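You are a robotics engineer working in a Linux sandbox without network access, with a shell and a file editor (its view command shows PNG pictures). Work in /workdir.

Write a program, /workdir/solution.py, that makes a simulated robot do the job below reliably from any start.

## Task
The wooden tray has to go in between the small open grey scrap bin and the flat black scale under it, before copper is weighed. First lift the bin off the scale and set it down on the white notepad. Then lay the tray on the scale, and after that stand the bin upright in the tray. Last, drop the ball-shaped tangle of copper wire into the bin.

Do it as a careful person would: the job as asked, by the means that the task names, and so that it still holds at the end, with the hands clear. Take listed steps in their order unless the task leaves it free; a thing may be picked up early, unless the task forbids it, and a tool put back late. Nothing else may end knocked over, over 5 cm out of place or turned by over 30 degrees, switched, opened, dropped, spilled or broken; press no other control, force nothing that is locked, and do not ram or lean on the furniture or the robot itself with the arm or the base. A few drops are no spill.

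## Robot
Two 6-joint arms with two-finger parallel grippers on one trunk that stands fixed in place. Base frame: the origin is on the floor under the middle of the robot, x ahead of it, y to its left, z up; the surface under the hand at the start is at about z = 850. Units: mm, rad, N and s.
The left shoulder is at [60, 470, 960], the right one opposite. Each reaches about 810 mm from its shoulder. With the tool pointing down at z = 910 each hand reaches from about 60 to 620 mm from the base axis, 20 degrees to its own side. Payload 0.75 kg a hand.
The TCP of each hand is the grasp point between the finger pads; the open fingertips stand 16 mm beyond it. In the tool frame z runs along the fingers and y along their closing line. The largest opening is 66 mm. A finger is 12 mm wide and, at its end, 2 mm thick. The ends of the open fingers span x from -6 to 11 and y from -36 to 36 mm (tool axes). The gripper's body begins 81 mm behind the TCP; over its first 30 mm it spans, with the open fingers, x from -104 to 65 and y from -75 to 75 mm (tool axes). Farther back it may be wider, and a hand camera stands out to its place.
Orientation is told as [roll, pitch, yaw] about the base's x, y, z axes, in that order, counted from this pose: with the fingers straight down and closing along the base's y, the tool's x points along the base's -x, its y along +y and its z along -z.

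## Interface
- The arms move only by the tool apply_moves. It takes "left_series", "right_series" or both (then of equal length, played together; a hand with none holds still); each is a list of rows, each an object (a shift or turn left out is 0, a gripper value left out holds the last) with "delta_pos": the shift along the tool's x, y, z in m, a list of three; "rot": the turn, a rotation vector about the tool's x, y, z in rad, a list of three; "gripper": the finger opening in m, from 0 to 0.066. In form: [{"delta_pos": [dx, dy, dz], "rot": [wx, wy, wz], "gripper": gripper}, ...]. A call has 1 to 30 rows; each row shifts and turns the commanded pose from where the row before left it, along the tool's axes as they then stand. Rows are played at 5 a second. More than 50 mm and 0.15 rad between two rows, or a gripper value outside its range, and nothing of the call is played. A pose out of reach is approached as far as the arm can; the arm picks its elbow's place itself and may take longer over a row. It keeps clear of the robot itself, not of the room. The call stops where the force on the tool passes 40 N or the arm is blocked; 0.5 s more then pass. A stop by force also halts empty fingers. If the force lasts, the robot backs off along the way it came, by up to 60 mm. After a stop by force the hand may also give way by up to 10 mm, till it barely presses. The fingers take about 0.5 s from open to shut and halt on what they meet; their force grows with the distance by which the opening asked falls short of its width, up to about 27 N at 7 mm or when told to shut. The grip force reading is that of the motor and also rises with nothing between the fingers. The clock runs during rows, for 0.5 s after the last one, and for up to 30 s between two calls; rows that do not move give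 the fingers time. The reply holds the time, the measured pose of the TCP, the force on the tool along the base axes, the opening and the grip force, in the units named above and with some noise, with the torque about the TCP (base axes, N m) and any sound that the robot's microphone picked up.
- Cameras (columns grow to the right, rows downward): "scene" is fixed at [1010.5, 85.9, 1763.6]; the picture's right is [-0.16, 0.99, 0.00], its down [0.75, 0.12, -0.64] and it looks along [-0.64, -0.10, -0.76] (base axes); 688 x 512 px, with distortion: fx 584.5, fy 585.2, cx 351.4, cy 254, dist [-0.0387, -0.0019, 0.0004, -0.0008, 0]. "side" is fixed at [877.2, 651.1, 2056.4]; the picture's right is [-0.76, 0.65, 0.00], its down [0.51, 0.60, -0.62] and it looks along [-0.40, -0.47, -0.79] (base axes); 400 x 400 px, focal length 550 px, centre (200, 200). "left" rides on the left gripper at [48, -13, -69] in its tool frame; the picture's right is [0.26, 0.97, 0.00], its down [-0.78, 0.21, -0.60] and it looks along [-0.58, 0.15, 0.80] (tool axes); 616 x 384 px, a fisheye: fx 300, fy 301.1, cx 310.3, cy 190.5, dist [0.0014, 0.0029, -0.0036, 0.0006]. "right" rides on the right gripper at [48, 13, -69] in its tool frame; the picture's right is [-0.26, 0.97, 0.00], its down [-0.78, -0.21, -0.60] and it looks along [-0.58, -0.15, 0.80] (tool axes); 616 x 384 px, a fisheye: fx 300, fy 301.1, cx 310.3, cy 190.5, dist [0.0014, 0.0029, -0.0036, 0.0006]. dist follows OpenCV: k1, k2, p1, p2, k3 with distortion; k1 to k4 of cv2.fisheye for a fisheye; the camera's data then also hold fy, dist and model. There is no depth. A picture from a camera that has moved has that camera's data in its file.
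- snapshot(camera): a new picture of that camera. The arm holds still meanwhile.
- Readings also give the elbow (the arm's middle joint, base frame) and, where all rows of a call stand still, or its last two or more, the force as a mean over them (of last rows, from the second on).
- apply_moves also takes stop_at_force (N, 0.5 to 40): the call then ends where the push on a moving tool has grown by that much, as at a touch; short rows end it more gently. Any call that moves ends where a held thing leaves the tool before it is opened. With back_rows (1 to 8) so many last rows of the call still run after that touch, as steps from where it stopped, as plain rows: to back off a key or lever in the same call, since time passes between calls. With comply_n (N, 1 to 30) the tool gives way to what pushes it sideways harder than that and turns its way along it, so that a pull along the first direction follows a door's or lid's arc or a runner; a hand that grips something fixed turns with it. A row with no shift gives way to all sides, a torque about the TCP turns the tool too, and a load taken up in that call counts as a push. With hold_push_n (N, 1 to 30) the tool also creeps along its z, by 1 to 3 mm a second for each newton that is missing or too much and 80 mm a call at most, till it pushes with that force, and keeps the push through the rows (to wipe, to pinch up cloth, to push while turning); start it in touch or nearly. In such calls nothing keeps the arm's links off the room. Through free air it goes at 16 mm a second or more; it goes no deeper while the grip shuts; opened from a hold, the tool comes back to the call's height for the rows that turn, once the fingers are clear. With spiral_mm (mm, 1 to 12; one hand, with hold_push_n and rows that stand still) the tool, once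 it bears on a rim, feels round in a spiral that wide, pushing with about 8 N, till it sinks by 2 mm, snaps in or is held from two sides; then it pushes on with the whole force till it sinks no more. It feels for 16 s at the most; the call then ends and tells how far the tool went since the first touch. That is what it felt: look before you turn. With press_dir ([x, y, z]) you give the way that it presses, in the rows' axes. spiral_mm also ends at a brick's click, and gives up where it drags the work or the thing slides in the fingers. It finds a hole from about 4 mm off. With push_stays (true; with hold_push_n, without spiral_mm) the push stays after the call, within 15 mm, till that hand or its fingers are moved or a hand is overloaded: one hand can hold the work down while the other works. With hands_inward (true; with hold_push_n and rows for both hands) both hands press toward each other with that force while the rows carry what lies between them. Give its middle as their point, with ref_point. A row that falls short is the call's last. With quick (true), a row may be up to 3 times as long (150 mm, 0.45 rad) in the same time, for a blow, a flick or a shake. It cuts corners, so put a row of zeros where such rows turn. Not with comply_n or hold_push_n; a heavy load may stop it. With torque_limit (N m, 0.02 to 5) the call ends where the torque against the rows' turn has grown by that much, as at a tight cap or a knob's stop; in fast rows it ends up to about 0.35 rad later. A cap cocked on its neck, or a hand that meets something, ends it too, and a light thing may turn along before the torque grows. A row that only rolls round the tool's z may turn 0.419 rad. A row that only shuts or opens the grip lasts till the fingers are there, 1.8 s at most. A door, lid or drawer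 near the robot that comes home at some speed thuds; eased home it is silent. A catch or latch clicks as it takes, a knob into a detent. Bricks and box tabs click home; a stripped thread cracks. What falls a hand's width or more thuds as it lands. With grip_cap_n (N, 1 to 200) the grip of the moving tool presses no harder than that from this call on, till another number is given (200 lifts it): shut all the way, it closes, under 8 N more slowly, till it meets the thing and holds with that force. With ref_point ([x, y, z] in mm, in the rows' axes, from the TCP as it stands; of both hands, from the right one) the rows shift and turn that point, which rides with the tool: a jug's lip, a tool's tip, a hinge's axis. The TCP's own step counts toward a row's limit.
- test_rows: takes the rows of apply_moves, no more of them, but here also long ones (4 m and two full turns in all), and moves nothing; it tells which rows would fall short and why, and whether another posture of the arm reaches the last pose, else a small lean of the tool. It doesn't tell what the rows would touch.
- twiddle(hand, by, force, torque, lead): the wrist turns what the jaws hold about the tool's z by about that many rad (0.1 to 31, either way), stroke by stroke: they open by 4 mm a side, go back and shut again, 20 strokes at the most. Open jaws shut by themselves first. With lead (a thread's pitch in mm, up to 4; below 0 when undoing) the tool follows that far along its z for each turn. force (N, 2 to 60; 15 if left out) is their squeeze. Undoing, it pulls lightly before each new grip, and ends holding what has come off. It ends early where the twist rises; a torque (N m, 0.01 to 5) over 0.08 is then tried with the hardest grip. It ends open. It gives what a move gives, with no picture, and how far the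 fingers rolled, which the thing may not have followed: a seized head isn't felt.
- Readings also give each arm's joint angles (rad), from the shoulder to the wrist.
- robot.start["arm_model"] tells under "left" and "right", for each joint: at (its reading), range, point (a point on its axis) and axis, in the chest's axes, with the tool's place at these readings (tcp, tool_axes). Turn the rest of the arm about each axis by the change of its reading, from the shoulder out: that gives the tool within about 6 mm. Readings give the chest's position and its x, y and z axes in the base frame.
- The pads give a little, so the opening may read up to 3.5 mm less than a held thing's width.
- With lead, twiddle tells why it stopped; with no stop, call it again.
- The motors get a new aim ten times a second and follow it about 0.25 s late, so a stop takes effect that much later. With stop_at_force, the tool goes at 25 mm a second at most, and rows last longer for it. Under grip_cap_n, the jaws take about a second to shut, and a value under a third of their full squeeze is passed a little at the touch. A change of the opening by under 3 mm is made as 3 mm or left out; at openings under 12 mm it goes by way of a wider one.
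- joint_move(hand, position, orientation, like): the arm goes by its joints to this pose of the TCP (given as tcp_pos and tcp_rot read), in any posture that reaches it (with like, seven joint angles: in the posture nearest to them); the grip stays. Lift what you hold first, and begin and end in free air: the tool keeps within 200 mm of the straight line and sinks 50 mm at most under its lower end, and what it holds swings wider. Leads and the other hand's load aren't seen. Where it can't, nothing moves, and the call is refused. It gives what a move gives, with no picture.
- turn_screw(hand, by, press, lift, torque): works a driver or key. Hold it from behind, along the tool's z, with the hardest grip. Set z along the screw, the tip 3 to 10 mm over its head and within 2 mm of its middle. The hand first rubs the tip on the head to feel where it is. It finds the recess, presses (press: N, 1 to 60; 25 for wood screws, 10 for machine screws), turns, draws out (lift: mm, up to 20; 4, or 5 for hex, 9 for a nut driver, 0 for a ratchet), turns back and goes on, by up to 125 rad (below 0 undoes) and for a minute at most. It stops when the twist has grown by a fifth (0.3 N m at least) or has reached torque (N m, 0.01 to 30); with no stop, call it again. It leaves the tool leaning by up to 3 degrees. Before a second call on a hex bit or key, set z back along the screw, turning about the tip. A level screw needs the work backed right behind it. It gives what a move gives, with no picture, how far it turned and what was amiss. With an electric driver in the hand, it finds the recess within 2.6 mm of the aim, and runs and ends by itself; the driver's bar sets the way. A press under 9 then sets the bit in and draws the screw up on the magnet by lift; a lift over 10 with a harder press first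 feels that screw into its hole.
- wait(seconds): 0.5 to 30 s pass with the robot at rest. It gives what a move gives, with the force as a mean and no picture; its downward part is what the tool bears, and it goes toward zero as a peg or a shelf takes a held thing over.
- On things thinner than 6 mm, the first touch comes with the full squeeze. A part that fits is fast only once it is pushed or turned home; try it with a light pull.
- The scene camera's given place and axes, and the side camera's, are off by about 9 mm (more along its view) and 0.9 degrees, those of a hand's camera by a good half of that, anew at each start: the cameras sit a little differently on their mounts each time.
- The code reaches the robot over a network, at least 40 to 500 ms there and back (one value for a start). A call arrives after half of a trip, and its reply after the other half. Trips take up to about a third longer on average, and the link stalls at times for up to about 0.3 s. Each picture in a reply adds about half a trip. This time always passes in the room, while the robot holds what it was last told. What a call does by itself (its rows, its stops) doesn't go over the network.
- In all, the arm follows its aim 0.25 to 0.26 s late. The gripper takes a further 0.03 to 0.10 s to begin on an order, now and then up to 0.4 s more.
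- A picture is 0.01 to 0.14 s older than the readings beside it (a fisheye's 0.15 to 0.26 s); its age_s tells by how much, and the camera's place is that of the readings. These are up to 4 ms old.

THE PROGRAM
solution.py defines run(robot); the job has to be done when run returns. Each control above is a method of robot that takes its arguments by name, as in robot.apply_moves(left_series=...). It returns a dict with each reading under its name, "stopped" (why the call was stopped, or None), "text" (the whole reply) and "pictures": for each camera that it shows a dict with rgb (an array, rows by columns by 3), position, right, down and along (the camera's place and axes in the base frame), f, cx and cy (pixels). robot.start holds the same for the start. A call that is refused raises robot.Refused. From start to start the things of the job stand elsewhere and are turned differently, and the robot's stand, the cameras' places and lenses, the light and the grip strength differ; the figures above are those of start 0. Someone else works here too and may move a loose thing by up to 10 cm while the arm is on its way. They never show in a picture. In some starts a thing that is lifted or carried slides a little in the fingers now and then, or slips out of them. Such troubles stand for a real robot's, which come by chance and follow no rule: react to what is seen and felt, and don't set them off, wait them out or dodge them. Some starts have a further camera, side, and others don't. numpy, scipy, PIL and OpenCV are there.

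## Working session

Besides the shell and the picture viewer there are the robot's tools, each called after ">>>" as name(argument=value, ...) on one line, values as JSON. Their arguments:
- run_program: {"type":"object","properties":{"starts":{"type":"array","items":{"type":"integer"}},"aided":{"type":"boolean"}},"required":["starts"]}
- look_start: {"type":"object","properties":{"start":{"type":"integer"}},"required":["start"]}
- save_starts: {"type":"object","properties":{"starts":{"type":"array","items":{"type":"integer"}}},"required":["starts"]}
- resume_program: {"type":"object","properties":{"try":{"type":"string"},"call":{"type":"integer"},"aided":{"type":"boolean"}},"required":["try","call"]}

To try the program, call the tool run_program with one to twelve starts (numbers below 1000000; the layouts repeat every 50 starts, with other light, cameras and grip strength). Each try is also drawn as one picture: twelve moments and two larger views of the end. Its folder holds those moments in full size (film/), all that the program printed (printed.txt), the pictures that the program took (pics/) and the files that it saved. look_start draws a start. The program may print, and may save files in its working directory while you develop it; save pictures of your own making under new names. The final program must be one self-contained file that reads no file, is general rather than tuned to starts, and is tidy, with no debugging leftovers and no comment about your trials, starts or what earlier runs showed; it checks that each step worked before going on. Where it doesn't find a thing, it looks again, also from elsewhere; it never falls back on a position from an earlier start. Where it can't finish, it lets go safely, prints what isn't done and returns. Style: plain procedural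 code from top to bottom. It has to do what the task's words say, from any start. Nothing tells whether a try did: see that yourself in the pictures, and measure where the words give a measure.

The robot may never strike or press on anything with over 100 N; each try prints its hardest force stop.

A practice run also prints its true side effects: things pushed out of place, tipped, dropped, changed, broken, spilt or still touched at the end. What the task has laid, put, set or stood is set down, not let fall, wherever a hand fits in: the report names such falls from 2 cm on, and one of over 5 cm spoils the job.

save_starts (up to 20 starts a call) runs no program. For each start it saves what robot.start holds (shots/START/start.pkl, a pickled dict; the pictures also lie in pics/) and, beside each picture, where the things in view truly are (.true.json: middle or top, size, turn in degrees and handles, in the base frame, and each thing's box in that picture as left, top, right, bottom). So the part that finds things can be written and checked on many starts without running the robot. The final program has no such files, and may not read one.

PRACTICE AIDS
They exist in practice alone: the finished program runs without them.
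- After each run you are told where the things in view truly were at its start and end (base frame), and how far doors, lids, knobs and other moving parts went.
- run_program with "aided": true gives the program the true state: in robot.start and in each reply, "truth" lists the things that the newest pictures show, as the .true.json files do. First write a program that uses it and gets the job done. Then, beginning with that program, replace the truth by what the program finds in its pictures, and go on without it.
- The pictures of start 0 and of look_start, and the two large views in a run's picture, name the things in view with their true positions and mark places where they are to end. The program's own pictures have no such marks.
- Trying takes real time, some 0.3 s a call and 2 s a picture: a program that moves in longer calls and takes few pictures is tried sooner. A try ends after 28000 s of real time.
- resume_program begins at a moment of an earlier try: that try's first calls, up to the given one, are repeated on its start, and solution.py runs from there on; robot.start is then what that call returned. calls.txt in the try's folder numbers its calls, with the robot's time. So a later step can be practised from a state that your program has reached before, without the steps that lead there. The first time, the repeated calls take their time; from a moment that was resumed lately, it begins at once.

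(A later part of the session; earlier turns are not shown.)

View /workdir/runs/066_start506/film.png

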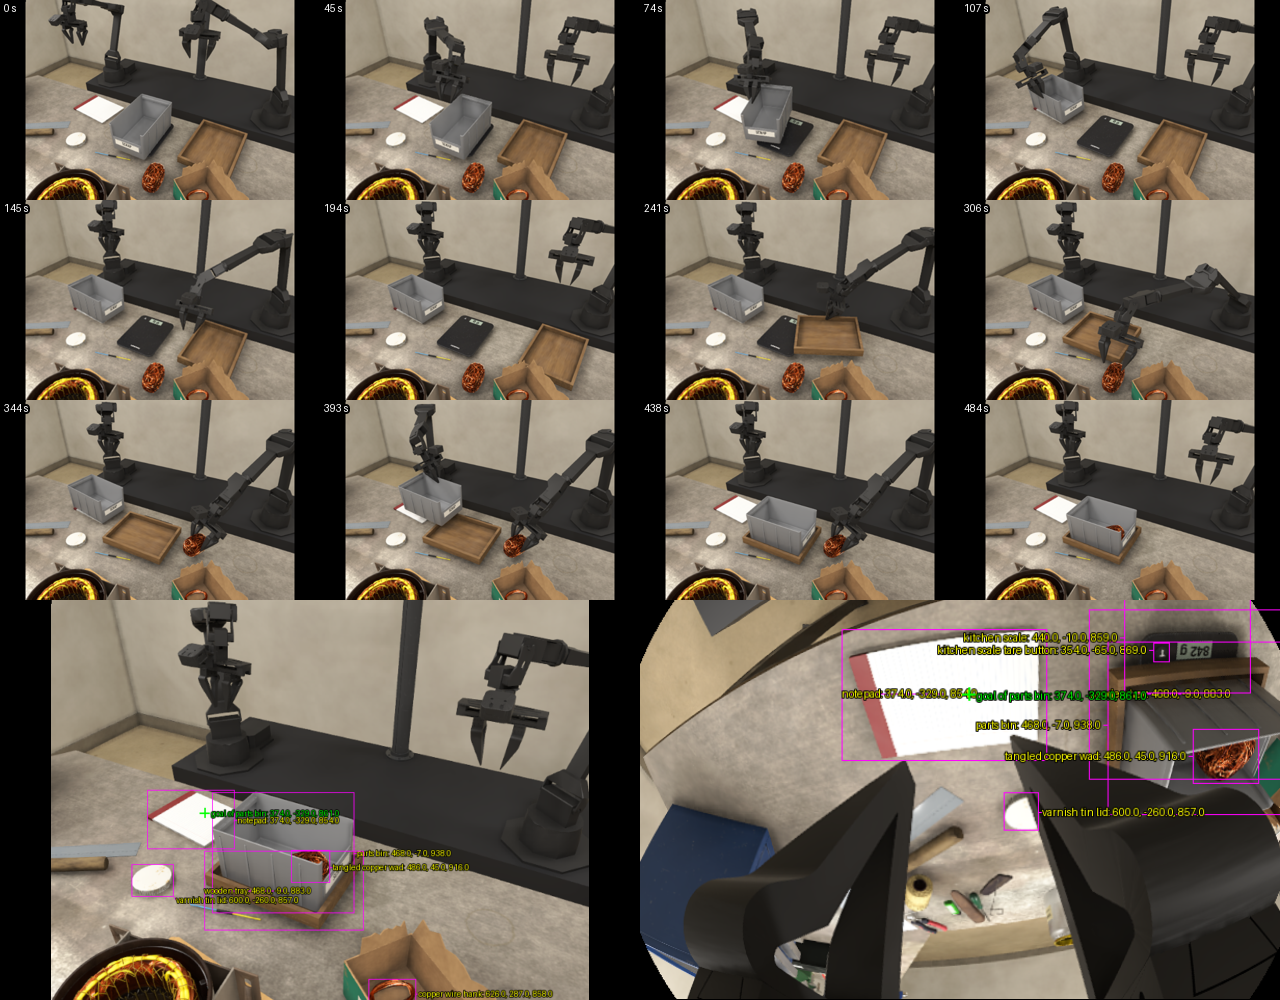

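>>> run_program(starts=[511,512,513,515,518,519,520,521,522,523,524,525], aided=false)

```text
start 511: the program ran to its end; ended at 397 s after 286 calls; force stops 0; side effects: none; picture: runs/067_start511/film.png
truly, at the start (base frame, mm): parts bin middle [460.0, -60.0, 931.0], turned 90.0 degrees; notepad middle [367.0, -311.0, 854.0], turned 79.0 degrees; wooden tray middle [370.0, 203.0, 865.0], turned 15.0 degrees; kitchen scale pan top [458.0, -60.0, 868.0], turned -90.0 degrees; wooden tray top [370.0, 203.0, 858.0], turned 15.0 degrees; tangled copper wad middle [603.0, 87.0, 886.0], turned 77.0 degrees; parts bin top [460.0, -60.0, 873.0], turned 90.0 degrees; kitchen scale middle [440.0, -60.0, 859.0], turned -90.0 degrees
truly, at the end (base frame, mm): parts bin middle [466.0, -78.0, 938.0], turned 179.0 degrees; notepad middle [367.0, -311.0, 854.0], turned 79.0 degrees; wooden tray middle [467.0, -73.0, 883.0], turned -91.0 degrees; kitchen scale pan top [458.0, -60.0, 868.0], turned -90.0 degrees; wooden tray top [467.0, -73.0, 876.0], turned -91.0 degrees; tangled copper wad middle [460.0, -125.0, 910.0], turned -125.0 degrees; parts bin top [466.0, -78.0, 880.0], turned 179.0 degrees; kitchen scale tare button middle [354.0, -115.0, 869.0], slid to -0.0 (shut 0.0, open 2.0); kitchen scale middle [440.0, -60.0, 859.0], turned -90.0 degrees; varnish tin lid middle [600.0, -310.0, 857.0], turned 90.0 degrees; copper wire hank middle [622.0, 240.0, 858.0], turned 42.0 degrees; green scrap carton middle [674.0, 304.0, 915.0], turned 51.0 degrees
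truly, parts that move: kitchen scale tare button slides from 0 (shut) to 2 (open) mm: -0 at the start, -0 to -0 on the way, -0 at the end; small red pliers handle turns from 0 (shut) to 32 (open) degrees: 0 at the start, 0 to 0 on the way, 0 at the end
The job is done.

start 512: the program ran to its end; ended at 416 s after 308 calls; force stops 0; side effects: none; picture: runs/067_start512/film.png
truly, at the start (base frame, mm): parts bin middle [460.0, 40.0, 931.0], turned 90.0 degrees; notepad middle [392.0, -219.0, 854.0], turned 101.0 degrees; wooden tray middle [410.0, 280.0, 865.0], turned -90.0 degrees; kitchen scale pan top [458.0, 40.0, 868.0], turned -90.0 degrees; wooden tray top [410.0, 280.0, 858.0], turned -90.0 degrees; tangled copper wad middle [609.0, 186.0, 886.0], turned -77.0 degrees; parts bin top [460.0, 40.0, 873.0], turned 90.0 degrees; kitchen scale middle [440.0, 40.0, 859.0], turned -90.0 degrees; steel rule middle [624.0, -464.0, 851.0], turned 122.0 degrees
truly, at the end (base frame, mm): parts bin middle [466.0, 15.0, 938.0], turned -179.0 degrees; notepad middle [392.0, -219.0, 854.0], turned 101.0 degrees; wooden tray middle [468.0, 17.0, 883.0], turned -90.0 degrees; tangled copper wad middle [477.0, 94.0, 922.0], turned -95.0 degrees; kitchen scale middle [440.0, 40.0, 859.0], turned -90.0 degrees; kitchen scale tare button middle [354.0, -15.0, 869.0], slid to -0.0 (shut 0.0, open 2.0); varnish tin lid middle [600.0, -210.0, 857.0], turned 90.0 degrees; copper wire hank middle [622.0, 340.0, 858.0], turned 42.0 degrees; green scrap carton middle [674.0, 404.0, 915.0], turned 51.0 degrees
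truly, parts that move: kitchen scale tare button slides from 0 (shut) to 2 (open) mm: -0 at the start, -0 to -0 on the way, -0 at the end; small red pliers handle turns from 0 (shut) to 32 (open) degrees: 0 at the start, 0 to 0 on the way, 0 at the end
Trouble: the left arm stopped in row 5 (left hand): the held thing left the tool; the commanded pose is now the measured one
The job is done.

start 513: the program ran to its end; ended at 408 s after 310 calls; force stops 0; side effects: none; picture: runs/067_start513/film.png
truly, at the start (base frame, mm): parts bin middle [460.0, -10.0, 931.0], turned 90.0 degrees; notepad middle [381.0, -249.0, 854.0], turned -172.0 degrees; wooden tray middle [400.0, 323.0, 865.0], turned 98.0 degrees; kitchen scale pan top [458.0, -10.0, 868.0], turned -90.0 degrees; wooden tray top [400.0, 323.0, 858.0], turned 98.0 degrees; tangled copper wad middle [628.0, 108.0, 886.0], turned 5.0 degrees; parts bin top [460.0, -10.0, 873.0], turned 90.0 degrees; kitchen scale middle [440.0, -10.0, 859.0], turned -90.0 degrees; steel rule middle [624.0, -514.0, 851.0], turned 122.0 degrees
truly, at the end (base frame, mm): parts bin middle [468.0, -7.0, 938.0], turned -180.0 degrees; notepad middle [381.0, -249.0, 854.0], turned -172.0 degrees; wooden tray middle [467.0, -9.0, 883.0], turned 90.0 degrees; kitchen scale pan top [458.0, -10.0, 868.0], turned -90.0 degrees; wooden tray top [467.0, -9.0, 876.0], turned 90.0 degrees; tangled copper wad middle [457.0, 6.0, 916.0], turned -41.0 degrees; parts bin top [468.0, -7.0, 880.0], turned -180.0 degrees; kitchen scale tare button middle [354.0, -65.0, 869.0], slid to -0.0 (shut 0.0, open 2.0); varnish tin lid middle [600.0, -260.0, 857.0], turned 90.0 degrees; copper wire hank middle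 [622.0, 290.0, 858.0], turned 42.0 degrees; kitchen scale middle [440.0, -10.0, 859.0], turned -90.0 degrees
truly, parts that move: kitchen scale tare button slides from 0 (shut) to 2 (open) mm: -0 at the start, -0 to -0 on the way, -0 at the end; small red pliers handle turns from 0 (shut) to 32 (open) degrees: 0 at the start, 0 to 0 on the way, 0 at the end
The job is done.

start 515: the program ran to its end; ended at 533 s after 325 calls; force stops 0; side effects: none; picture: runs/067_start515/film.png
truly, at the start (base frame, mm): parts bin middle [460.0, 40.0, 931.0], turned 90.0 degrees; notepad middle [356.0, -237.0, 854.0], turned 52.0 degrees; wooden tray middle [370.0, 281.0, 865.0], turned -5.0 degrees; kitchen scale pan top [458.0, 40.0, 868.0], turned -90.0 degrees; wooden tray top [370.0, 281.0, 858.0], turned -5.0 degrees; tangled copper wad middle [631.0, 168.0, 886.0], turned 169.0 degrees; parts bin top [460.0, 40.0, 873.0], turned 90.0 degrees; kitchen scale middle [440.0, 40.0, 859.0], turned -90.0 degrees; steel rule middle [624.0, -464.0, 851.0], turned 122.0 degrees
truly, at the end (base frame, mm): parts bin middle [469.0, 25.0, 938.0], turned 180.0 degrees; notepad middle [356.0, -237.0, 854.0], turned 52.0 degrees; wooden tray middle [469.0, 26.0, 883.0], turned -90.0 degrees; tangled copper wad middle [495.0, 61.0, 916.0], turned -129.0 degrees; kitchen scale tare button middle [354.0, -15.0, 869.0], slid to -0.0 (shut 0.0, open 2.0); kitchen scale middle [440.0, 40.0, 859.0], turned -90.0 degrees; varnish tin lid middle [600.0, -210.0, 857.0], turned 90.0 degrees; copper wire hank middle [622.0, 340.0, 858.0], turned 42.0 degrees; green scrap carton middle [674.0, 404.0, 915.0], turned 51.0 degrees
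truly, parts that move: kitchen scale tare button slides from 0 (shut) to 2 (open) mm: 1.1 at the start, -0 to 1.2 on the way, -0 at the end; small red pliers handle turns from 0 (shut) to 32 (open) degrees: 0 at the start, 0 to 0 on the way, 0 at the end
The job is done.

start 518: the program ran to its end; ended at 383 s after 272 calls; force stops 0; side effects: none; picture: runs/067_start518/film.png
truly, at the start (base frame, mm): parts bin middle [510.0, 40.0, 931.0], turned 90.0 degrees; notepad middle [452.0, -251.0, 854.0], turned 163.0 degrees; wooden tray middle [421.0, 397.0, 865.0], turned -74.0 degrees; kitchen scale pan top [508.0, 40.0, 868.0], turned -90.0 degrees; wooden tray top [421.0, 397.0, 858.0], turned -74.0 degrees; tangled copper wad middle [670.0, 170.0, 886.0], turned 90.0 degrees; parts bin top [510.0, 40.0, 873.0], turned 90.0 degrees; kitchen scale middle [490.0, 40.0, 859.0], turned -90.0 degrees
truly, at the end (base frame, mm): parts bin middle [515.0, 18.0, 938.0], turned -180.0 degrees; notepad middle [452.0, -251.0, 854.0], turned 163.0 degrees; wooden tray middle [517.0, 15.0, 883.0], turned -90.0 degrees; kitchen scale pan top [508.0, 40.0, 868.0], turned -90.0 degrees; tangled copper wad middle [486.0, 66.0, 929.0], turned 57.0 degrees; parts bin top [515.0, 18.0, 880.0], turned -180.0 degrees; kitchen scale tare button middle [404.0, -15.0, 869.0], slid to -0.0 (shut 0.0, open 2.0); kitchen scale middle [490.0, 40.0, 859.0], turned -90.0 degrees
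truly, parts that move: kitchen scale tare button slides from 0 (shut) to 2 (open) mm: 1.1 at the start, -0 to 1.4 on the way, -0 at the end; small red pliers handle turns from 0 (shut) to 32 (open) degrees: 0 at the start, 0 to 0 on the way, 0 at the end
The job is done.

start 519: the program ran to its end; ended at 412 s after 271 calls; force stops 0; side effects: none; picture: runs/067_start519/film.png
truly, at the start (base frame, mm): parts bin middle [510.0, 40.0, 931.0], turned 90.0 degrees; notepad middle [429.0, -285.0, 854.0], turned 69.0 degrees; wooden tray middle [408.0, 289.0, 865.0], turned -80.0 degrees; kitchen scale pan top [508.0, 40.0, 868.0], turned -90.0 degrees; wooden tray top [408.0, 289.0, 858.0], turned -80.0 degrees; tangled copper wad middle [670.0, 170.0, 886.0], turned 90.0 degrees; parts bin top [510.0, 40.0, 873.0], turned 90.0 degrees; kitchen scale middle [490.0, 40.0, 859.0], turned -90.0 degrees
truly, at the end (base frame, mm): parts bin middle [522.0, 13.0, 938.0], turned 178.0 degrees; notepad middle [429.0, -285.0, 854.0], turned 69.0 degrees; wooden tray middle [519.0, 14.0, 883.0], turned -90.0 degrees; kitchen scale pan top [508.0, 40.0, 868.0], turned -90.0 degrees; wooden tray top [519.0, 14.0, 876.0], turned -90.0 degrees; tangled copper wad middle [499.0, 66.0, 916.0], turned 0.0 degrees; parts bin top [522.0, 13.0, 880.0], turned 178.0 degrees; kitchen scale tare button middle [404.0, -15.0, 869.0], slid to -0.0 (shut 0.0, open 2.0); kitchen scale middle [490.0, 40.0, 859.0], turned -90.0 degrees
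truly, parts that move: kitchen scale tare button slides from 0 (shut) to 2 (open) mm: 1.1 at the start, -0 to 1.1 on the way, -0 at the end; small red pliers handle turns from 0 (shut) to 32 (open) degrees: 0 at the start, 0 to 0 on the way, 0 at the end
The job is done.

start 520: the program ran to its end; ended at 417 s after 296 calls; force stops 0; side effects: none; picture: runs/067_start520/film.png
truly, at the start (base frame, mm): parts bin middle [460.0, -10.0, 931.0], turned 90.0 degrees; notepad middle [390.0, -271.0, 854.0], turned 168.0 degrees; wooden tray middle [380.0, 321.0, 865.0], turned -99.0 degrees; kitchen scale pan top [458.0, -10.0, 868.0], turned -90.0 degrees; wooden tray top [380.0, 321.0, 858.0], turned -99.0 degrees; tangled copper wad middle [639.0, 115.0, 886.0], turned 1.0 degrees; parts bin top [460.0, -10.0, 873.0], turned 90.0 degrees; kitchen scale middle [440.0, -10.0, 859.0], turned -90.0 degrees; steel rule middle [624.0, -514.0, 851.0], turned 122.0 degrees
truly, at the end (base frame, mm): parts bin middle [467.0, -16.0, 938.0], turned 180.0 degrees; notepad middle [390.0, -271.0, 854.0], turned 168.0 degrees; wooden tray middle [468.0, -14.0, 883.0], turned -90.0 degrees; tangled copper wad middle [474.0, 22.0, 916.0], turned 32.0 degrees; kitchen scale tare button middle [354.0, -65.0, 869.0], slid to -0.0 (shut 0.0, open 2.0); varnish tin lid middle [600.0, -260.0, 857.0], turned 90.0 degrees; kitchen scale middle [440.0, -10.0, 859.0], turned -90.0 degrees; copper wire hank middle [622.0, 290.0, 858.0], turned 42.0 degrees
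truly, parts that move: kitchen scale tare button slides from 0 (shut) to 2 (open) mm: -0 at the start, -0 to -0 on the way, -0 at the end; varnish brush bristles turns from -40 (shut) to 40 (open) degrees: 0.1 at the start, 0.1 to 0.1 on the way, 0.1 at the end; small red pliers handle turns from 0 (shut) to 32 (open) degrees: 0 at the start, 0 to 0 on the way, 0 at the end
The job is done.

start 521: the program ran to its end; ended at 424 s after 272 calls; force stops 0; side effects: none; picture: runs/067_start521/film.png
truly, at the start (base frame, mm): parts bin middle [460.0, 40.0, 931.0], turned 90.0 degrees; notepad middle [345.0, -246.0, 854.0], turned -77.0 degrees; wooden tray middle [395.0, 280.0, 865.0], turned 180.0 degrees; kitchen scale pan top [458.0, 40.0, 868.0], turned -90.0 degrees; wooden tray top [395.0, 280.0, 858.0], turned 180.0 degrees; tangled copper wad middle [626.0, 197.0, 886.0], turned -83.0 degrees; parts bin top [460.0, 40.0, 873.0], turned 90.0 degrees; kitchen scale middle [440.0, 40.0, 859.0], turned -90.0 degrees; steel rule middle [624.0, -464.0, 851.0], turned 122.0 degrees
truly, at the end (base frame, mm): parts bin middle [470.0, 37.0, 938.0], turned 180.0 degrees; notepad middle [345.0, -246.0, 854.0], turned -77.0 degrees; wooden tray middle [470.0, 40.0, 883.0], turned 90.0 degrees; kitchen scale pan top [458.0, 40.0, 868.0], turned -90.0 degrees; wooden tray top [470.0, 40.0, 876.0], turned 90.0 degrees; tangled copper wad middle [441.0, 110.0, 929.0], turned -134.0 degrees; parts bin top [470.0, 37.0, 880.0], turned 180.0 degrees; kitchen scale tare button middle [354.0, -15.0, 869.0], slid to -0.0 (shut 0.0, open 2.0); kitchen scale middle [440.0, 40.0, 859.0], turned -90.0 degrees; copper wire hank middle [622.0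, 340.0, 858.0], turned 42.0 degrees; varnish tin lid middle [600.0, -210.0, 857.0], turned 90.0 degrees; green scrap carton middle [674.0, 404.0, 915.0], turned 51.0 degrees
truly, parts that move: kitchen scale tare button slides from 0 (shut) to 2 (open) mm: -0 at the start, -0 to -0 on the way, -0 at the end; small red pliers handle turns from 0 (shut) to 32 (open) degrees: 0 at the start, 0 to 0 on the way, 0 at the end
The job is done.

start 522: the program ran to its end; ended at 440 s after 274 calls; force stops 0; side effects: none; picture: runs/067_start522/film.png
truly, at the start (base frame, mm): parts bin middle [460.0, -10.0, 931.0], turned 90.0 degrees; notepad middle [366.0, -316.0, 854.0], turned -146.0 degrees; wooden tray middle [395.0, 230.0, 865.0], turned 180.0 degrees; kitchen scale pan top [458.0, -10.0, 868.0], turned -90.0 degrees; wooden tray top [395.0, 230.0, 858.0], turned 180.0 degrees; tangled copper wad middle [628.0, 159.0, 886.0], turned 92.0 degrees; parts bin top [460.0, -10.0, 873.0], turned 90.0 degrees; kitchen scale middle [440.0, -10.0, 859.0], turned -90.0 degrees; steel rule middle [624.0, -514.0, 851.0], turned 122.0 degrees
truly, at the end (base frame, mm): parts bin middle [473.0, -13.0, 938.0], turned 180.0 degrees; notepad middle [366.0, -316.0, 854.0], turned -146.0 degrees; wooden tray middle [471.0, -9.0, 883.0], turned 90.0 degrees; wooden tray top [471.0, -9.0, 876.0], turned 90.0 degrees; tangled copper wad middle [454.0, -19.0, 910.0], turned -86.0 degrees; parts bin top [473.0, -13.0, 880.0], turned 180.0 degrees; kitchen scale tare button middle [354.0, -65.0, 869.0], slid to -0.0 (shut 0.0, open 2.0); varnish tin lid middle [600.0, -260.0, 857.0], turned 90.0 degrees; copper wire hank middle [622.0,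 290.0, 858.0], turned 42.0 degrees; kitchen scale middle [440.0, -10.0, 859.0], turned -90.0 degrees; green scrap carton middle [674.0, 354.0, 915.0], turned 51.0 degrees
truly, parts that move: kitchen scale tare button slides from 0 (shut) to 2 (open) mm: -0 at the start, -0 to -0 on the way, -0 at the end; small red pliers handle turns from 0 (shut) to 32 (open) degrees: 0 at the start, 0 to 0 on the way, 0 at the end
The job is done.

start 523: the program ran to its end; ended at 381 s after 286 calls; force stops 0; side effects: none; picture: runs/067_start523/film.png
truly, at the start (base frame, mm): parts bin middle [460.0, 40.0, 931.0], turned 90.0 degrees; notepad middle [374.0, -189.0, 854.0], turned -176.0 degrees; wooden tray middle [373.0, 338.0, 865.0], turned 98.0 degrees; kitchen scale pan top [458.0, 40.0, 868.0], turned -90.0 degrees; wooden tray top [373.0, 338.0, 858.0], turned 98.0 degrees; tangled copper wad middle [613.0, 189.0, 886.0], turned -78.0 degrees; parts bin top [460.0, 40.0, 873.0], turned 90.0 degrees; kitchen scale middle [440.0, 40.0, 859.0], turned -90.0 degrees; steel rule middle [624.0, -464.0, 851.0], turned 122.0 degrees
truly, at the end (base frame, mm): parts bin middle [464.0, 24.0, 938.0], turned 179.0 degrees; notepad middle [374.0, -189.0, 854.0], turned -175.0 degrees; wooden tray middle [468.0, 25.0, 883.0], turned 90.0 degrees; tangled copper wad middle [458.0, -28.0, 914.0], turned 93.0 degrees; kitchen scale tare button middle [354.0, -15.0, 869.0], slid to -0.0 (shut 0.0, open 2.0); kitchen scale middle [440.0, 40.0, 859.0], turned -90.0 degrees; varnish tin lid middle [600.0, -210.0, 857.0], turned 90.0 degrees; copper wire hank middle [622.0, 340.0, 858.0], turned 42.0 degrees; green scrap carton middle [674.0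, 404.0, 915.0], turned 51.0 degrees
truly, parts that move: kitchen scale tare button slides from 0 (shut) to 2 (open) mm: 1.1 at the start, -0 to 1.3 on the way, -0 at the end; small red pliers handle turns from 0 (shut) to 32 (open) degrees: 0 at the start, 0 to 0 on the way, 0 at the end
The job is done.

start 524: the program ran to its end; ended at 401 s after 297 calls; force stops 0; side effects: none; picture: runs/067_start524/film.png
truly, at the start (base frame, mm): parts bin middle [460.0, 40.0, 931.0], turned 90.0 degrees; notepad middle [349.0, -219.0, 854.0], turned 94.0 degrees; wooden tray middle [366.0, 278.0, 865.0], turned -169.0 degrees; kitchen scale pan top [458.0, 40.0, 868.0], turned -90.0 degrees; wooden tray top [366.0, 278.0, 858.0], turned -169.0 degrees; tangled copper wad middle [605.0, 180.0, 886.0], turned -89.0 degrees; parts bin top [460.0, 40.0, 873.0], turned 90.0 degrees; kitchen scale middle [440.0, 40.0, 859.0], turned -90.0 degrees; steel rule middle [624.0, -464.0, 851.0], turned 122.0 degrees
truly, at the end (base frame, mm): parts bin middle [465.0, 19.0, 938.0], turned 180.0 degrees; notepad middle [349.0, -219.0, 854.0], turned 94.0 degrees; wooden tray middle [465.0, 17.0, 883.0], turned 90.0 degrees; kitchen scale pan top [458.0, 40.0, 868.0], turned -90.0 degrees; tangled copper wad middle [465.0, 8.0, 916.0], turned -156.0 degrees; kitchen scale tare button middle [354.0, -15.0, 869.0], slid to -0.0 (shut 0.0, open 2.0); kitchen scale middle [440.0, 40.0, 859.0], turned -90.0 degrees; varnish tin lid middle [600.0, -210.0, 857.0], turned 90.0 degrees; copper wire hank middle [622.0, 340.0, 858.0], turned 42.0 degrees
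truly, parts that move: kitchen scale tare button slides from 0 (shut) to 2 (open) mm: 1.1 at the start, -0 to 1.4 on the way, -0 at the end; small red pliers handle turns from 0 (shut) to 32 (open) degrees: 0 at the start, 0 to 0 on the way, 0 at the end
Trouble: the left arm stopped in row 5 (left hand): the held thing left the tool; the commanded pose is now the measured one
The job is done.

start 525: the program ran to its end; ended at 444 s after 331 calls; force stops 0; side effects: none; picture: runs/067_start525/film.png
truly, at the start (base frame, mm): parts bin middle [460.0, 40.0, 931.0], turned 90.0 degrees; notepad middle [358.0, -199.0, 854.0], turned -178.0 degrees; wooden tray middle [352.0, 334.0, 865.0], turned -86.0 degrees; kitchen scale pan top [458.0, 40.0, 868.0], turned -90.0 degrees; wooden tray top [352.0, 334.0, 858.0], turned -86.0 degrees; tangled copper wad middle [649.0, 185.0, 886.0], turned -177.0 degrees; parts bin top [460.0, 40.0, 873.0], turned 90.0 degrees; kitchen scale middle [440.0, 40.0, 859.0], turned -90.0 degrees; steel rule middle [624.0, -464.0, 851.0], turned 122.0 degrees
truly, at the end (base frame, mm): parts bin middle [468.0, 39.0, 938.0], turned 1.0 degrees; notepad middle [358.0, -199.0, 854.0], turned -178.0 degrees; wooden tray middle [469.0, 42.0, 883.0], turned -90.0 degrees; tangled copper wad middle [477.0, 63.0, 916.0], turned -132.0 degrees; kitchen scale tare button middle [354.0, -15.0, 869.0], slid to -0.0 (shut 0.0, open 2.0); kitchen scale middle [440.0, 40.0, 859.0], turned -90.0 degrees; varnish tin lid middle [600.0, -210.0, 857.0], turned 90.0 degrees; copper wire hank middle [622.0, 340.0, 858.0], turned 42.0 degrees
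truly, parts that move: kitchen scale tare button slides from 0 (shut) to 2 (open) mm: 1.1 at the start, -0 to 1.3 on the way, -0 at the end; small red pliers handle turns from 0 (shut) to 32 (open) degrees: 0 at the start, 0 to 0 on the way, 0 at the end
The job is done.
```

```bash
cd /workdir && diff solution.py dev/built.py && echo same && wc -l solution.py && python3 -c "import ast;ast.parse(open('solution.py').read());print('ok')" && grep -n "open(\|import \|truth\|pickle\|imwrite" solution.py
```

```text
same
1340 solution.py
ok
7:from collections import Counter
8:from itertools import product
10:import cv2
11:import numpy as np
12:from numpy.linalg import inv, norm
13:from scipy.ndimage import gaussian_filter1d
14:from scipy.spatial.transform import Rotation
```

>>> run_program(starts=[504,514,516,517,526,527,528,529,530,531,541,542])

```text
start 504: the program ran to its end; ended at 494 s after 314 calls; force stops 0; side effects: none; picture: runs/068_start504/film.png
truly, at the start (base frame, mm): parts bin middle [460.0, -10.0, 931.0], turned 90.0 degrees; notepad middle [397.0, -291.0, 854.0], turned 179.0 degrees; wooden tray middle [383.0, 255.0, 865.0], turned -175.0 degrees; kitchen scale pan top [458.0, -10.0, 868.0], turned -90.0 degrees; wooden tray top [383.0, 255.0, 858.0], turned -175.0 degrees; tangled copper wad middle [649.0, 138.0, 886.0], turned 6.0 degrees; parts bin top [460.0, -10.0, 873.0], turned 90.0 degrees; kitchen scale middle [440.0, -10.0, 859.0], turned -90.0 degrees; steel rule middle [624.0, -514.0, 851.0], turned 122.0 degrees
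truly, at the end (base frame, mm): parts bin middle [462.0, -8.0, 938.0], turned -177.0 degrees; notepad middle [397.0, -291.0, 854.0], turned 179.0 degrees; wooden tray middle [469.0, -10.0, 883.0], turned 90.0 degrees; tangled copper wad middle [450.0, 21.0, 910.0], turned 47.0 degrees; kitchen scale tare button middle [354.0, -65.0, 869.0], slid to -0.0 (shut 0.0, open 2.0); varnish tin lid middle [600.0, -260.0, 857.0], turned 90.0 degrees; copper wire hank middle [622.0, 290.0, 858.0], turned 42.0 degrees; kitchen scale middle [440.0, -10.0, 859.0], turned -90.0 degrees; green scrap carton middle [674.0, 354.0, 915.0], turned 51.0 degrees
truly, parts that move: kitchen scale tare button slides from 0 (shut) to 2 (open) mm: -0 at the start, -0 to -0 on the way, -0 at the end; small red pliers handle turns from 0 (shut) to 32 (open) degrees: 0 at the start, 0 to 0 on the way, 0 at the end
The job is done.

start 514: the program ran to its end; ended at 373 s after 278 calls; force stops 0; side effects: none; picture: runs/068_start514/film.png
truly, at the start (base frame, mm): parts bin middle [460.0, -60.0, 931.0], turned 90.0 degrees; notepad middle [365.0, -306.0, 854.0], turned 114.0 degrees; wooden tray middle [367.0, 246.0, 865.0], turned 73.0 degrees; kitchen scale pan top [458.0, -60.0, 868.0], turned -90.0 degrees; wooden tray top [367.0, 246.0, 858.0], turned 73.0 degrees; tangled copper wad middle [629.0, 76.0, 886.0], turned 102.0 degrees; parts bin top [460.0, -60.0, 873.0], turned 90.0 degrees; kitchen scale middle [440.0, -60.0, 859.0], turned -90.0 degrees
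truly, at the end (base frame, mm): parts bin middle [462.0, -69.0, 938.0], turned 178.0 degrees; notepad middle [365.0, -306.0, 854.0], turned 114.0 degrees; wooden tray middle [468.0, -67.0, 883.0], turned 90.0 degrees; kitchen scale pan top [458.0, -60.0, 868.0], turned -90.0 degrees; tangled copper wad middle [474.0, -122.0, 910.0], turned 7.0 degrees; parts bin top [462.0, -69.0, 880.0], turned 178.0 degrees; kitchen scale tare button middle [354.0, -115.0, 869.0], slid to -0.0 (shut 0.0, open 2.0); kitchen scale middle [440.0, -60.0, 859.0], turned -90.0 degrees; varnish tin lid middle [600.0, -310.0, 857.0], turned 90.0 degrees; copper wire hank middle [622.0, 240.0, 858.0], turned 42.0 degrees; green scrap carton middle [674.0, 304.0, 915.0], turned 51.0 degrees
truly, parts that move: kitchen scale tare button slides from 0 (shut) to 2 (open) mm: -0 at the start, -0 to -0 on the way, -0 at the end; small red pliers handle turns from 0 (shut) to 32 (open) degrees: 0 at the start, 0 to 0 on the way, 0 at the end
The job is done.

start 516: the program ran to its end; ended at 446 s after 327 calls; force stops 0; side effects: none; picture: runs/068_start516/film.png
truly, at the start (base frame, mm): parts bin middle [510.0, 40.0, 931.0], turned 90.0 degrees; notepad middle [406.0, -212.0, 854.0], turned 85.0 degrees; wooden tray middle [430.0, 331.0, 865.0], turned 109.0 degrees; kitchen scale pan top [508.0, 40.0, 868.0], turned -90.0 degrees; wooden tray top [430.0, 331.0, 858.0], turned 109.0 degrees; tangled copper wad middle [697.0, 158.0, 886.0], turned 174.0 degrees; parts bin top [510.0, 40.0, 873.0], turned 90.0 degrees; kitchen scale middle [490.0, 40.0, 859.0], turned -90.0 degrees
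truly, at the end (base frame, mm): parts bin middle [513.0, 23.0, 938.0], turned -179.0 degrees; notepad middle [406.0, -212.0, 854.0], turned 85.0 degrees; wooden tray middle [519.0, 21.0, 883.0], turned 90.0 degrees; tangled copper wad middle [507.0, 56.0, 916.0], turned -132.0 degrees; kitchen scale tare button middle [404.0, -15.0, 869.0], slid to -0.0 (shut 0.0, open 2.0); kitchen scale middle [490.0, 40.0, 859.0], turned -90.0 degrees
truly, parts that move: kitchen scale tare button slides from 0 (shut) to 2 (open) mm: -0 at the start, -0 to -0 on the way, -0 at the end; small red pliers handle turns from 0 (shut) to 32 (open) degrees: 0 at the start, 0 to 0 on the way, 0 at the end
The job is done.

start 517: the program ran to its end; ended at 417 s after 304 calls; force stops 0; side effects: none; picture: runs/068_start517/film.png
truly, at the start (base frame, mm): parts bin middle [460.0, -10.0, 931.0], turned 90.0 degrees; notepad middle [386.0, -282.0, 854.0], turned -110.0 degrees; wooden tray middle [373.0, 300.0, 865.0], turned -109.0 degrees; kitchen scale pan top [458.0, -10.0, 868.0], turned -90.0 degrees; wooden tray top [373.0, 300.0, 858.0], turned -109.0 degrees; tangled copper wad middle [646.0, 65.0, 886.0], turned 172.0 degrees; parts bin top [460.0, -10.0, 873.0], turned 90.0 degrees; kitchen scale middle [440.0, -10.0, 859.0], turned -90.0 degrees; steel rule middle [624.0, -514.0, 851.0], turned 122.0 degrees
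truly, at the end (base frame, mm): parts bin middle [461.0, -6.0, 938.0], turned -179.0 degrees; notepad middle [386.0, -282.0, 854.0], turned -110.0 degrees; wooden tray middle [464.0, -9.0, 883.0], turned -90.0 degrees; tangled copper wad middle [489.0, 18.0, 916.0], turned -145.0 degrees; kitchen scale tare button middle [354.0, -65.0, 869.0], slid to -0.0 (shut 0.0, open 2.0); varnish tin lid middle [600.0, -260.0, 857.0], turned 90.0 degrees; kitchen scale middle [440.0, -10.0, 859.0], turned -90.0 degrees; copper wire hank middle [622.0, 290.0, 858.0], turned 42.0 degrees; green scrap carton middle [674.0, 354.0, 915.0], turned 51.0 degrees
truly, parts that move: kitchen scale tare button slides from 0 (shut) to 2 (open) mm: -0 at the start, -0 to -0 on the way, -0 at the end; small red pliers handle turns from 0 (shut) to 32 (open) degrees: 0 at the start, 0 to 0 on the way, 0 at the end
The job is done.

start 526: the program ran to its end; ended at 448 s after 334 calls; force stops 0; side effects: none; picture: runs/068_start526/film.png
truly, at the start (base frame, mm): parts bin middle [510.0, 40.0, 931.0], turned 90.0 degrees; notepad middle [377.0, -249.0, 854.0], turned -174.0 degrees; wooden tray middle [442.0, 313.0, 865.0], turned -84.0 degrees; kitchen scale pan top [508.0, 40.0, 868.0], turned -90.0 degrees; wooden tray top [442.0, 313.0, 858.0], turned -84.0 degrees; tangled copper wad middle [684.0, 158.0, 886.0], turned 170.0 degrees; parts bin top [510.0, 40.0, 873.0], turned 90.0 degrees; kitchen scale middle [490.0, 40.0, 859.0], turned -90.0 degrees
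truly, at the end (base frame, mm): parts bin middle [513.0, 29.0, 938.0], turned -179.0 degrees; notepad middle [377.0, -249.0, 854.0], turned -174.0 degrees; wooden tray middle [518.0, 28.0, 883.0], turned -90.0 degrees; kitchen scale pan top [508.0, 40.0, 868.0], turned -90.0 degrees; wooden tray top [518.0, 28.0, 876.0], turned -90.0 degrees; tangled copper wad middle [533.0, 105.0, 921.0], turned -95.0 degrees; parts bin top [513.0, 29.0, 880.0], turned -179.0 degrees; kitchen scale tare button middle [404.0, -15.0, 869.0], slid to -0.0 (shut 0.0, open 2.0); kitchen scale middle [490.0, 40.0, 859.0], turned -90.0 degrees
truly, parts that move: kitchen scale tare button slides from 0 (shut) to 2 (open) mm: -0 at the start, -0 to -0 on the way, -0 at the end; small red pliers handle turns from 0 (shut) to 32 (open) degrees: 0 at the start, 0 to 0 on the way, 0 at the end
The job is done.

start 527: the program ran to its end; ended at 373 s after 285 calls; force stops 0; side effects: none; picture: runs/068_start527/film.png
truly, at the start (base frame, mm): parts bin middle [510.0, 40.0, 931.0], turned 90.0 degrees; notepad middle [416.0, -252.0, 854.0], turned -29.0 degrees; wooden tray middle [425.0, 301.0, 865.0], turned -112.0 degrees; kitchen scale pan top [508.0, 40.0, 868.0], turned -90.0 degrees; wooden tray top [425.0, 301.0, 858.0], turned -112.0 degrees; tangled copper wad middle [673.0, 184.0, 886.0], turned -113.0 degrees; parts bin top [510.0, 40.0, 873.0], turned 90.0 degrees; kitchen scale middle [490.0, 40.0, 859.0], turned -90.0 degrees
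truly, at the end (base frame, mm): parts bin middle [515.0, 29.0, 938.0], turned -178.0 degrees; notepad middle [416.0, -252.0, 854.0], turned -29.0 degrees; wooden tray middle [518.0, 26.0, 883.0], turned -91.0 degrees; kitchen scale pan top [508.0, 40.0, 868.0], turned -90.0 degrees; wooden tray top [518.0, 26.0, 876.0], turned -91.0 degrees; tangled copper wad middle [493.0, 80.0, 910.0], turned 40.0 degrees; parts bin top [515.0, 29.0, 880.0], turned -178.0 degrees; kitchen scale tare button middle [404.0, -15.0, 869.0], slid to -0.0 (shut 0.0, open 2.0); kitchen scale middle [490.0, 40.0, 859.0], turned -90.0 degrees
truly, parts that move: kitchen scale tare button slides from 0 (shut) to 2 (open) mm: 1.1 at the start, -0 to 1.6 on the way, -0 at the end; small red pliers handle turns from 0 (shut) to 32 (open) degrees: 0 at the start, 0 to 0 on the way, 0 at the end
The job is done.

start 528: the program ran to its end; ended at 379 s after 273 calls; force stops 0; side effects: none; picture: runs/068_start528/film.png
truly, at the start (base frame, mm): parts bin middle [460.0, -10.0, 931.0], turned 90.0 degrees; notepad middle [390.0, -341.0, 854.0], turned 29.0 degrees; wooden tray middle [397.0, 285.0, 865.0], turned 93.0 degrees; kitchen scale pan top [458.0, -10.0, 868.0], turned -90.0 degrees; wooden tray top [397.0, 285.0, 858.0], turned 93.0 degrees; tangled copper wad middle [620.0, 120.0, 886.0], turned 90.0 degrees; parts bin top [460.0, -10.0, 873.0], turned 90.0 degrees; kitchen scale middle [440.0, -10.0, 859.0], turned -90.0 degrees; steel rule middle [624.0, -514.0, 851.0], turned 122.0 degrees
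truly, at the end (base frame, mm): parts bin middle [469.0, -39.0, 938.0], turned -180.0 degrees; notepad middle [390.0, -341.0, 854.0], turned 29.0 degrees; wooden tray middle [468.0, -35.0, 883.0], turned 90.0 degrees; tangled copper wad middle [475.0, -1.0, 916.0], turned 32.0 degrees; kitchen scale tare button middle [354.0, -65.0, 869.0], slid to -0.0 (shut 0.0, open 2.0); varnish tin lid middle [600.0, -260.0, 857.0], turned 90.0 degrees; copper wire hank middle [622.0, 290.0, 858.0], turned 42.0 degrees; kitchen scale middle [440.0, -10.0, 859.0], turned -90.0 degrees; green scrap carton middle [674.0, 354.0, 915.0], turned 51.0 degrees
truly, parts that move: kitchen scale tare button slides from 0 (shut) to 2 (open) mm: -0 at the start, -0 to -0 on the way, -0 at the end; small red pliers handle turns from 0 (shut) to 32 (open) degrees: 0 at the start, 0 to 0 on the way, 0 at the end
The job is done.

start 529: the program ran to its end; ended at 480 s after 318 calls; force stops 0; side effects: none; picture: runs/068_start529/film.png
truly, at the start (base frame, mm): parts bin middle [460.0, 40.0, 931.0], turned 90.0 degrees; notepad middle [383.0, -251.0, 854.0], turned -126.0 degrees; wooden tray middle [368.0, 270.0, 865.0], turned 90.0 degrees; kitchen scale pan top [458.0, 40.0, 868.0], turned -90.0 degrees; wooden tray top [368.0, 270.0, 858.0], turned 90.0 degrees; tangled copper wad middle [632.0, 146.0, 886.0], turned 5.0 degrees; parts bin top [460.0, 40.0, 873.0], turned 90.0 degrees; kitchen scale middle [440.0, 40.0, 859.0], turned -90.0 degrees; steel rule middle [624.0, -464.0, 851.0], turned 122.0 degrees
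truly, at the end (base frame, mm): parts bin middle [470.0, 20.0, 938.0], turned 180.0 degrees; notepad middle [383.0, -251.0, 854.0], turned -126.0 degrees; wooden tray middle [470.0, 21.0, 883.0], turned 89.0 degrees; tangled copper wad middle [483.0, 39.0, 916.0], turned 43.0 degrees; kitchen scale middle [440.0, 40.0, 859.0], turned -90.0 degrees; kitchen scale tare button middle [354.0, -15.0, 869.0], slid to -0.0 (shut 0.0, open 2.0); varnish tin lid middle [600.0, -210.0, 857.0], turned 90.0 degrees; copper wire hank middle [622.0, 340.0, 858.0], turned 42.0 degrees
truly, parts that move: kitchen scale tare button slides from 0 (shut) to 2 (open) mm: -0 at the start, -0 to -0 on the way, -0 at the end; small red pliers handle turns from 0 (shut) to 32 (open) degrees: 0 at the start, 0 to 0 on the way, 0 at the end
The job is done.

start 530: the program ran to its end; ended at 433 s after 315 calls; force stops 0; side effects: none; picture: runs/068_start530/film.png
truly, at the start (base frame, mm): parts bin middle [460.0, -10.0, 931.0], turned 90.0 degrees; notepad middle [400.0, -243.0, 854.0], turned 100.0 degrees; wooden tray middle [355.0, 250.0, 865.0], turned -86.0 degrees; kitchen scale pan top [458.0, -10.0, 868.0], turned -90.0 degrees; wooden tray top [355.0, 250.0, 858.0], turned -86.0 degrees; tangled copper wad middle [636.0, 78.0, 886.0], turned -13.0 degrees; parts bin top [460.0, -10.0, 873.0], turned 90.0 degrees; kitchen scale middle [440.0, -10.0, 859.0], turned -90.0 degrees
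truly, at the end (base frame, mm): parts bin middle [458.0, -28.0, 938.0], turned -177.0 degrees; notepad middle [399.0, -243.0, 854.0], turned 100.0 degrees; wooden tray middle [468.0, -28.0, 883.0], turned -90.0 degrees; tangled copper wad middle [440.0, -6.0, 910.0], turned -112.0 degrees; parts bin top [458.0, -28.0, 880.0], turned -177.0 degrees; kitchen scale tare button middle [354.0, -65.0, 869.0], slid to -0.0 (shut 0.0, open 2.0); varnish tin lid middle [600.0, -260.0, 857.0], turned 90.0 degrees; kitchen scale middle [440.0, -10.0, 859.0], turned -90.0 degrees; copper wire hank middle [621.0, 290.0, 858.0], turned 42.0 degrees; green scrap carton middle [674.0, 354.0, 915.0], turned 51.0 degrees
truly, parts that move: kitchen scale tare button slides from 0 (shut) to 2 (open) mm: -0 at the start, -0 to -0 on the way, -0 at the end; small red pliers handle turns from 0 (shut) to 32 (open) degrees: 0 at the start, 0 to 0 on the way, 0 at the end
The job is done.

start 531: the program ran to its end; ended at 561 s after 323 calls; force stops 0; side effects: none; picture: runs/068_start531/film.png
truly, at the start (base frame, mm): parts bin middle [460.0, -10.0, 931.0], turned 90.0 degrees; notepad middle [369.0, -279.0, 854.0], turned -36.0 degrees; wooden tray middle [373.0, 249.0, 865.0], turned -111.0 degrees; kitchen scale pan top [458.0, -10.0, 868.0], turned -90.0 degrees; wooden tray top [373.0, 249.0, 858.0], turned -111.0 degrees; tangled copper wad middle [597.0, 139.0, 886.0], turned 176.0 degrees; parts bin top [460.0, -10.0, 873.0], turned 90.0 degrees; kitchen scale middle [440.0, -10.0, 859.0], turned -90.0 degrees; steel rule middle [624.0, -514.0, 851.0], turned 122.0 degrees
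truly, at the end (base frame, mm): parts bin middle [472.0, -25.0, 938.0], turned 180.0 degrees; notepad middle [368.0, -279.0, 854.0], turned -36.0 degrees; wooden tray middle [471.0, -26.0, 883.0], turned -90.0 degrees; wooden tray top [471.0, -26.0, 876.0], turned -90.0 degrees; tangled copper wad middle [509.0, -66.0, 928.0], turned -170.0 degrees; parts bin top [472.0, -25.0, 880.0], turned 180.0 degrees; kitchen scale tare button middle [354.0, -65.0, 869.0], slid to -0.0 (shut 0.0, open 2.0); varnish tin lid middle [600.0, -260.0, 857.0], turned 90.0 degrees; copper wire hank middle [622.0, 290.0, 858.0], turned 42.0 degrees; kitchen scale middle [440.0, -10.0, 859.0], turned -90.0 degrees
truly, parts that move: kitchen scale tare button slides from 0 (shut) to 2 (open) mm: -0 at the start, -0 to -0 on the way, -0 at the end; small red pliers handle turns from 0 (shut) to 32 (open) degrees: 0 at the start, 0 to 0 on the way, 0 at the end
Trouble: the right arm stopped in row 1 (right hand): the held thing left the tool; the commanded pose is now the measured one
The job is done.

start 541: the program ran to its end; ended at 418 s after 274 calls; force stops 1, the hardest at 40 N; side effects: none; picture: runs/068_start541/film.png
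truly, at the start (base frame, mm): parts bin middle [460.0, 90.0, 931.0], turned 90.0 degrees; notepad middle [417.0, -131.0, 854.0], turned -108.0 degrees; wooden tray middle [399.0, 413.0, 865.0], turned -82.0 degrees; kitchen scale pan top [458.0, 90.0, 868.0], turned -90.0 degrees; wooden tray top [399.0, 413.0, 858.0], turned -82.0 degrees; tangled copper wad middle [654.0, 144.0, 886.0], turned 1.0 degrees; parts bin top [460.0, 90.0, 873.0], turned 90.0 degrees; kitchen scale middle [440.0, 90.0, 859.0], turned -90.0 degrees; steel rule middle [624.0, -414.0, 851.0], turned 122.0 degrees
truly, at the end (base frame, mm): parts bin middle [467.0, 95.0, 938.0], turned 179.0 degrees; notepad middle [417.0, -131.0, 854.0], turned -108.0 degrees; wooden tray middle [467.0, 91.0, 883.0], turned -90.0 degrees; kitchen scale pan top [458.0, 90.0, 868.0], turned -90.0 degrees; wooden tray top [467.0, 91.0, 876.0], turned -90.0 degrees; tangled copper wad middle [443.0, 144.0, 916.0], turned -6.0 degrees; parts bin top [467.0, 95.0, 880.0], turned 179.0 degrees; kitchen scale middle [440.0, 90.0, 859.0], turned -90.0 degrees; kitchen scale tare button middle [354.0, 35.0, 869.0], slid to -0.0 (shut 0.0, open 2.0); copper wire hank middle [622.0, 390.0, 858.0], turned 42.0 degrees; varnish tin lid middle [600.0, -160.0, 857.0], turned 90.0 degrees
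truly, parts that move: kitchen scale tare button slides from 0 (shut) to 2 (open) mm: 1.1 at the start, -0 to 1.1 on the way, -0 at the end; small red pliers handle turns from 0 (shut) to 32 (open) degrees: 0 at the start, 0 to 0 on the way, 0 at the end
The job is done.

start 542: the program ran to its end; ended at 494 s after 356 calls; force stops 0; side effects: none; picture: runs/068_start542/film.png
truly, at the start (base frame, mm): parts bin middle [460.0, -10.0, 931.0], turned 90.0 degrees; notepad middle [365.0, -228.0, 854.0], turned -95.0 degrees; wooden tray middle [406.0, 263.0, 865.0], turned 95.0 degrees; kitchen scale pan top [458.0, -10.0, 868.0], turned -90.0 degrees; wooden tray top [406.0, 263.0, 858.0], turned 95.0 degrees; tangled copper wad middle [650.0, 67.0, 886.0], turned -9.0 degrees; parts bin top [460.0, -10.0, 873.0], turned 90.0 degrees; kitchen scale middle [440.0, -10.0, 859.0], turned -90.0 degrees; steel rule middle [624.0, -514.0, 851.0], turned 122.0 degrees
truly, at the end (base frame, mm): parts bin middle [462.0, -11.0, 938.0], turned -179.0 degrees; notepad middle [365.0, -228.0, 854.0], turned -95.0 degrees; wooden tray middle [468.0, -14.0, 883.0], turned 90.0 degrees; kitchen scale pan top [458.0, -10.0, 868.0], turned -90.0 degrees; wooden tray top [468.0, -14.0, 876.0], turned 90.0 degrees; tangled copper wad middle [437.0, -3.0, 910.0], turned -79.0 degrees; parts bin top [462.0, -11.0, 880.0], turned -179.0 degrees; kitchen scale tare button middle [354.0, -65.0, 869.0], slid to -0.0 (shut 0.0, open 2.0); varnish tin lid middle [600.0, -260.0, 857.0], turned 90.0 degrees; kitchen scale middle [440.0, -10.0, 859.0], turned -90.0 degrees; copper wire hank middle [622.0, 290.0, 858.0], turned 42.0 degrees; green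 scrap carton middle [674.0, 354.0, 915.0], turned 51.0 degrees
truly, parts that move: kitchen scale tare button slides from 0 (shut) to 2 (open) mm: -0 at the start, -0 to -0 on the way, -0 at the end; small red pliers handle turns from 0 (shut) to 32 (open) degrees: 0 at the start, 0 to 0 on the way, 0 at the end
Trouble: the bin slides in the fingers
Trouble: the right arm stopped in row 4 (right hand): the held thing left the tool; the commanded pose is now the measured one
The job is done.
```

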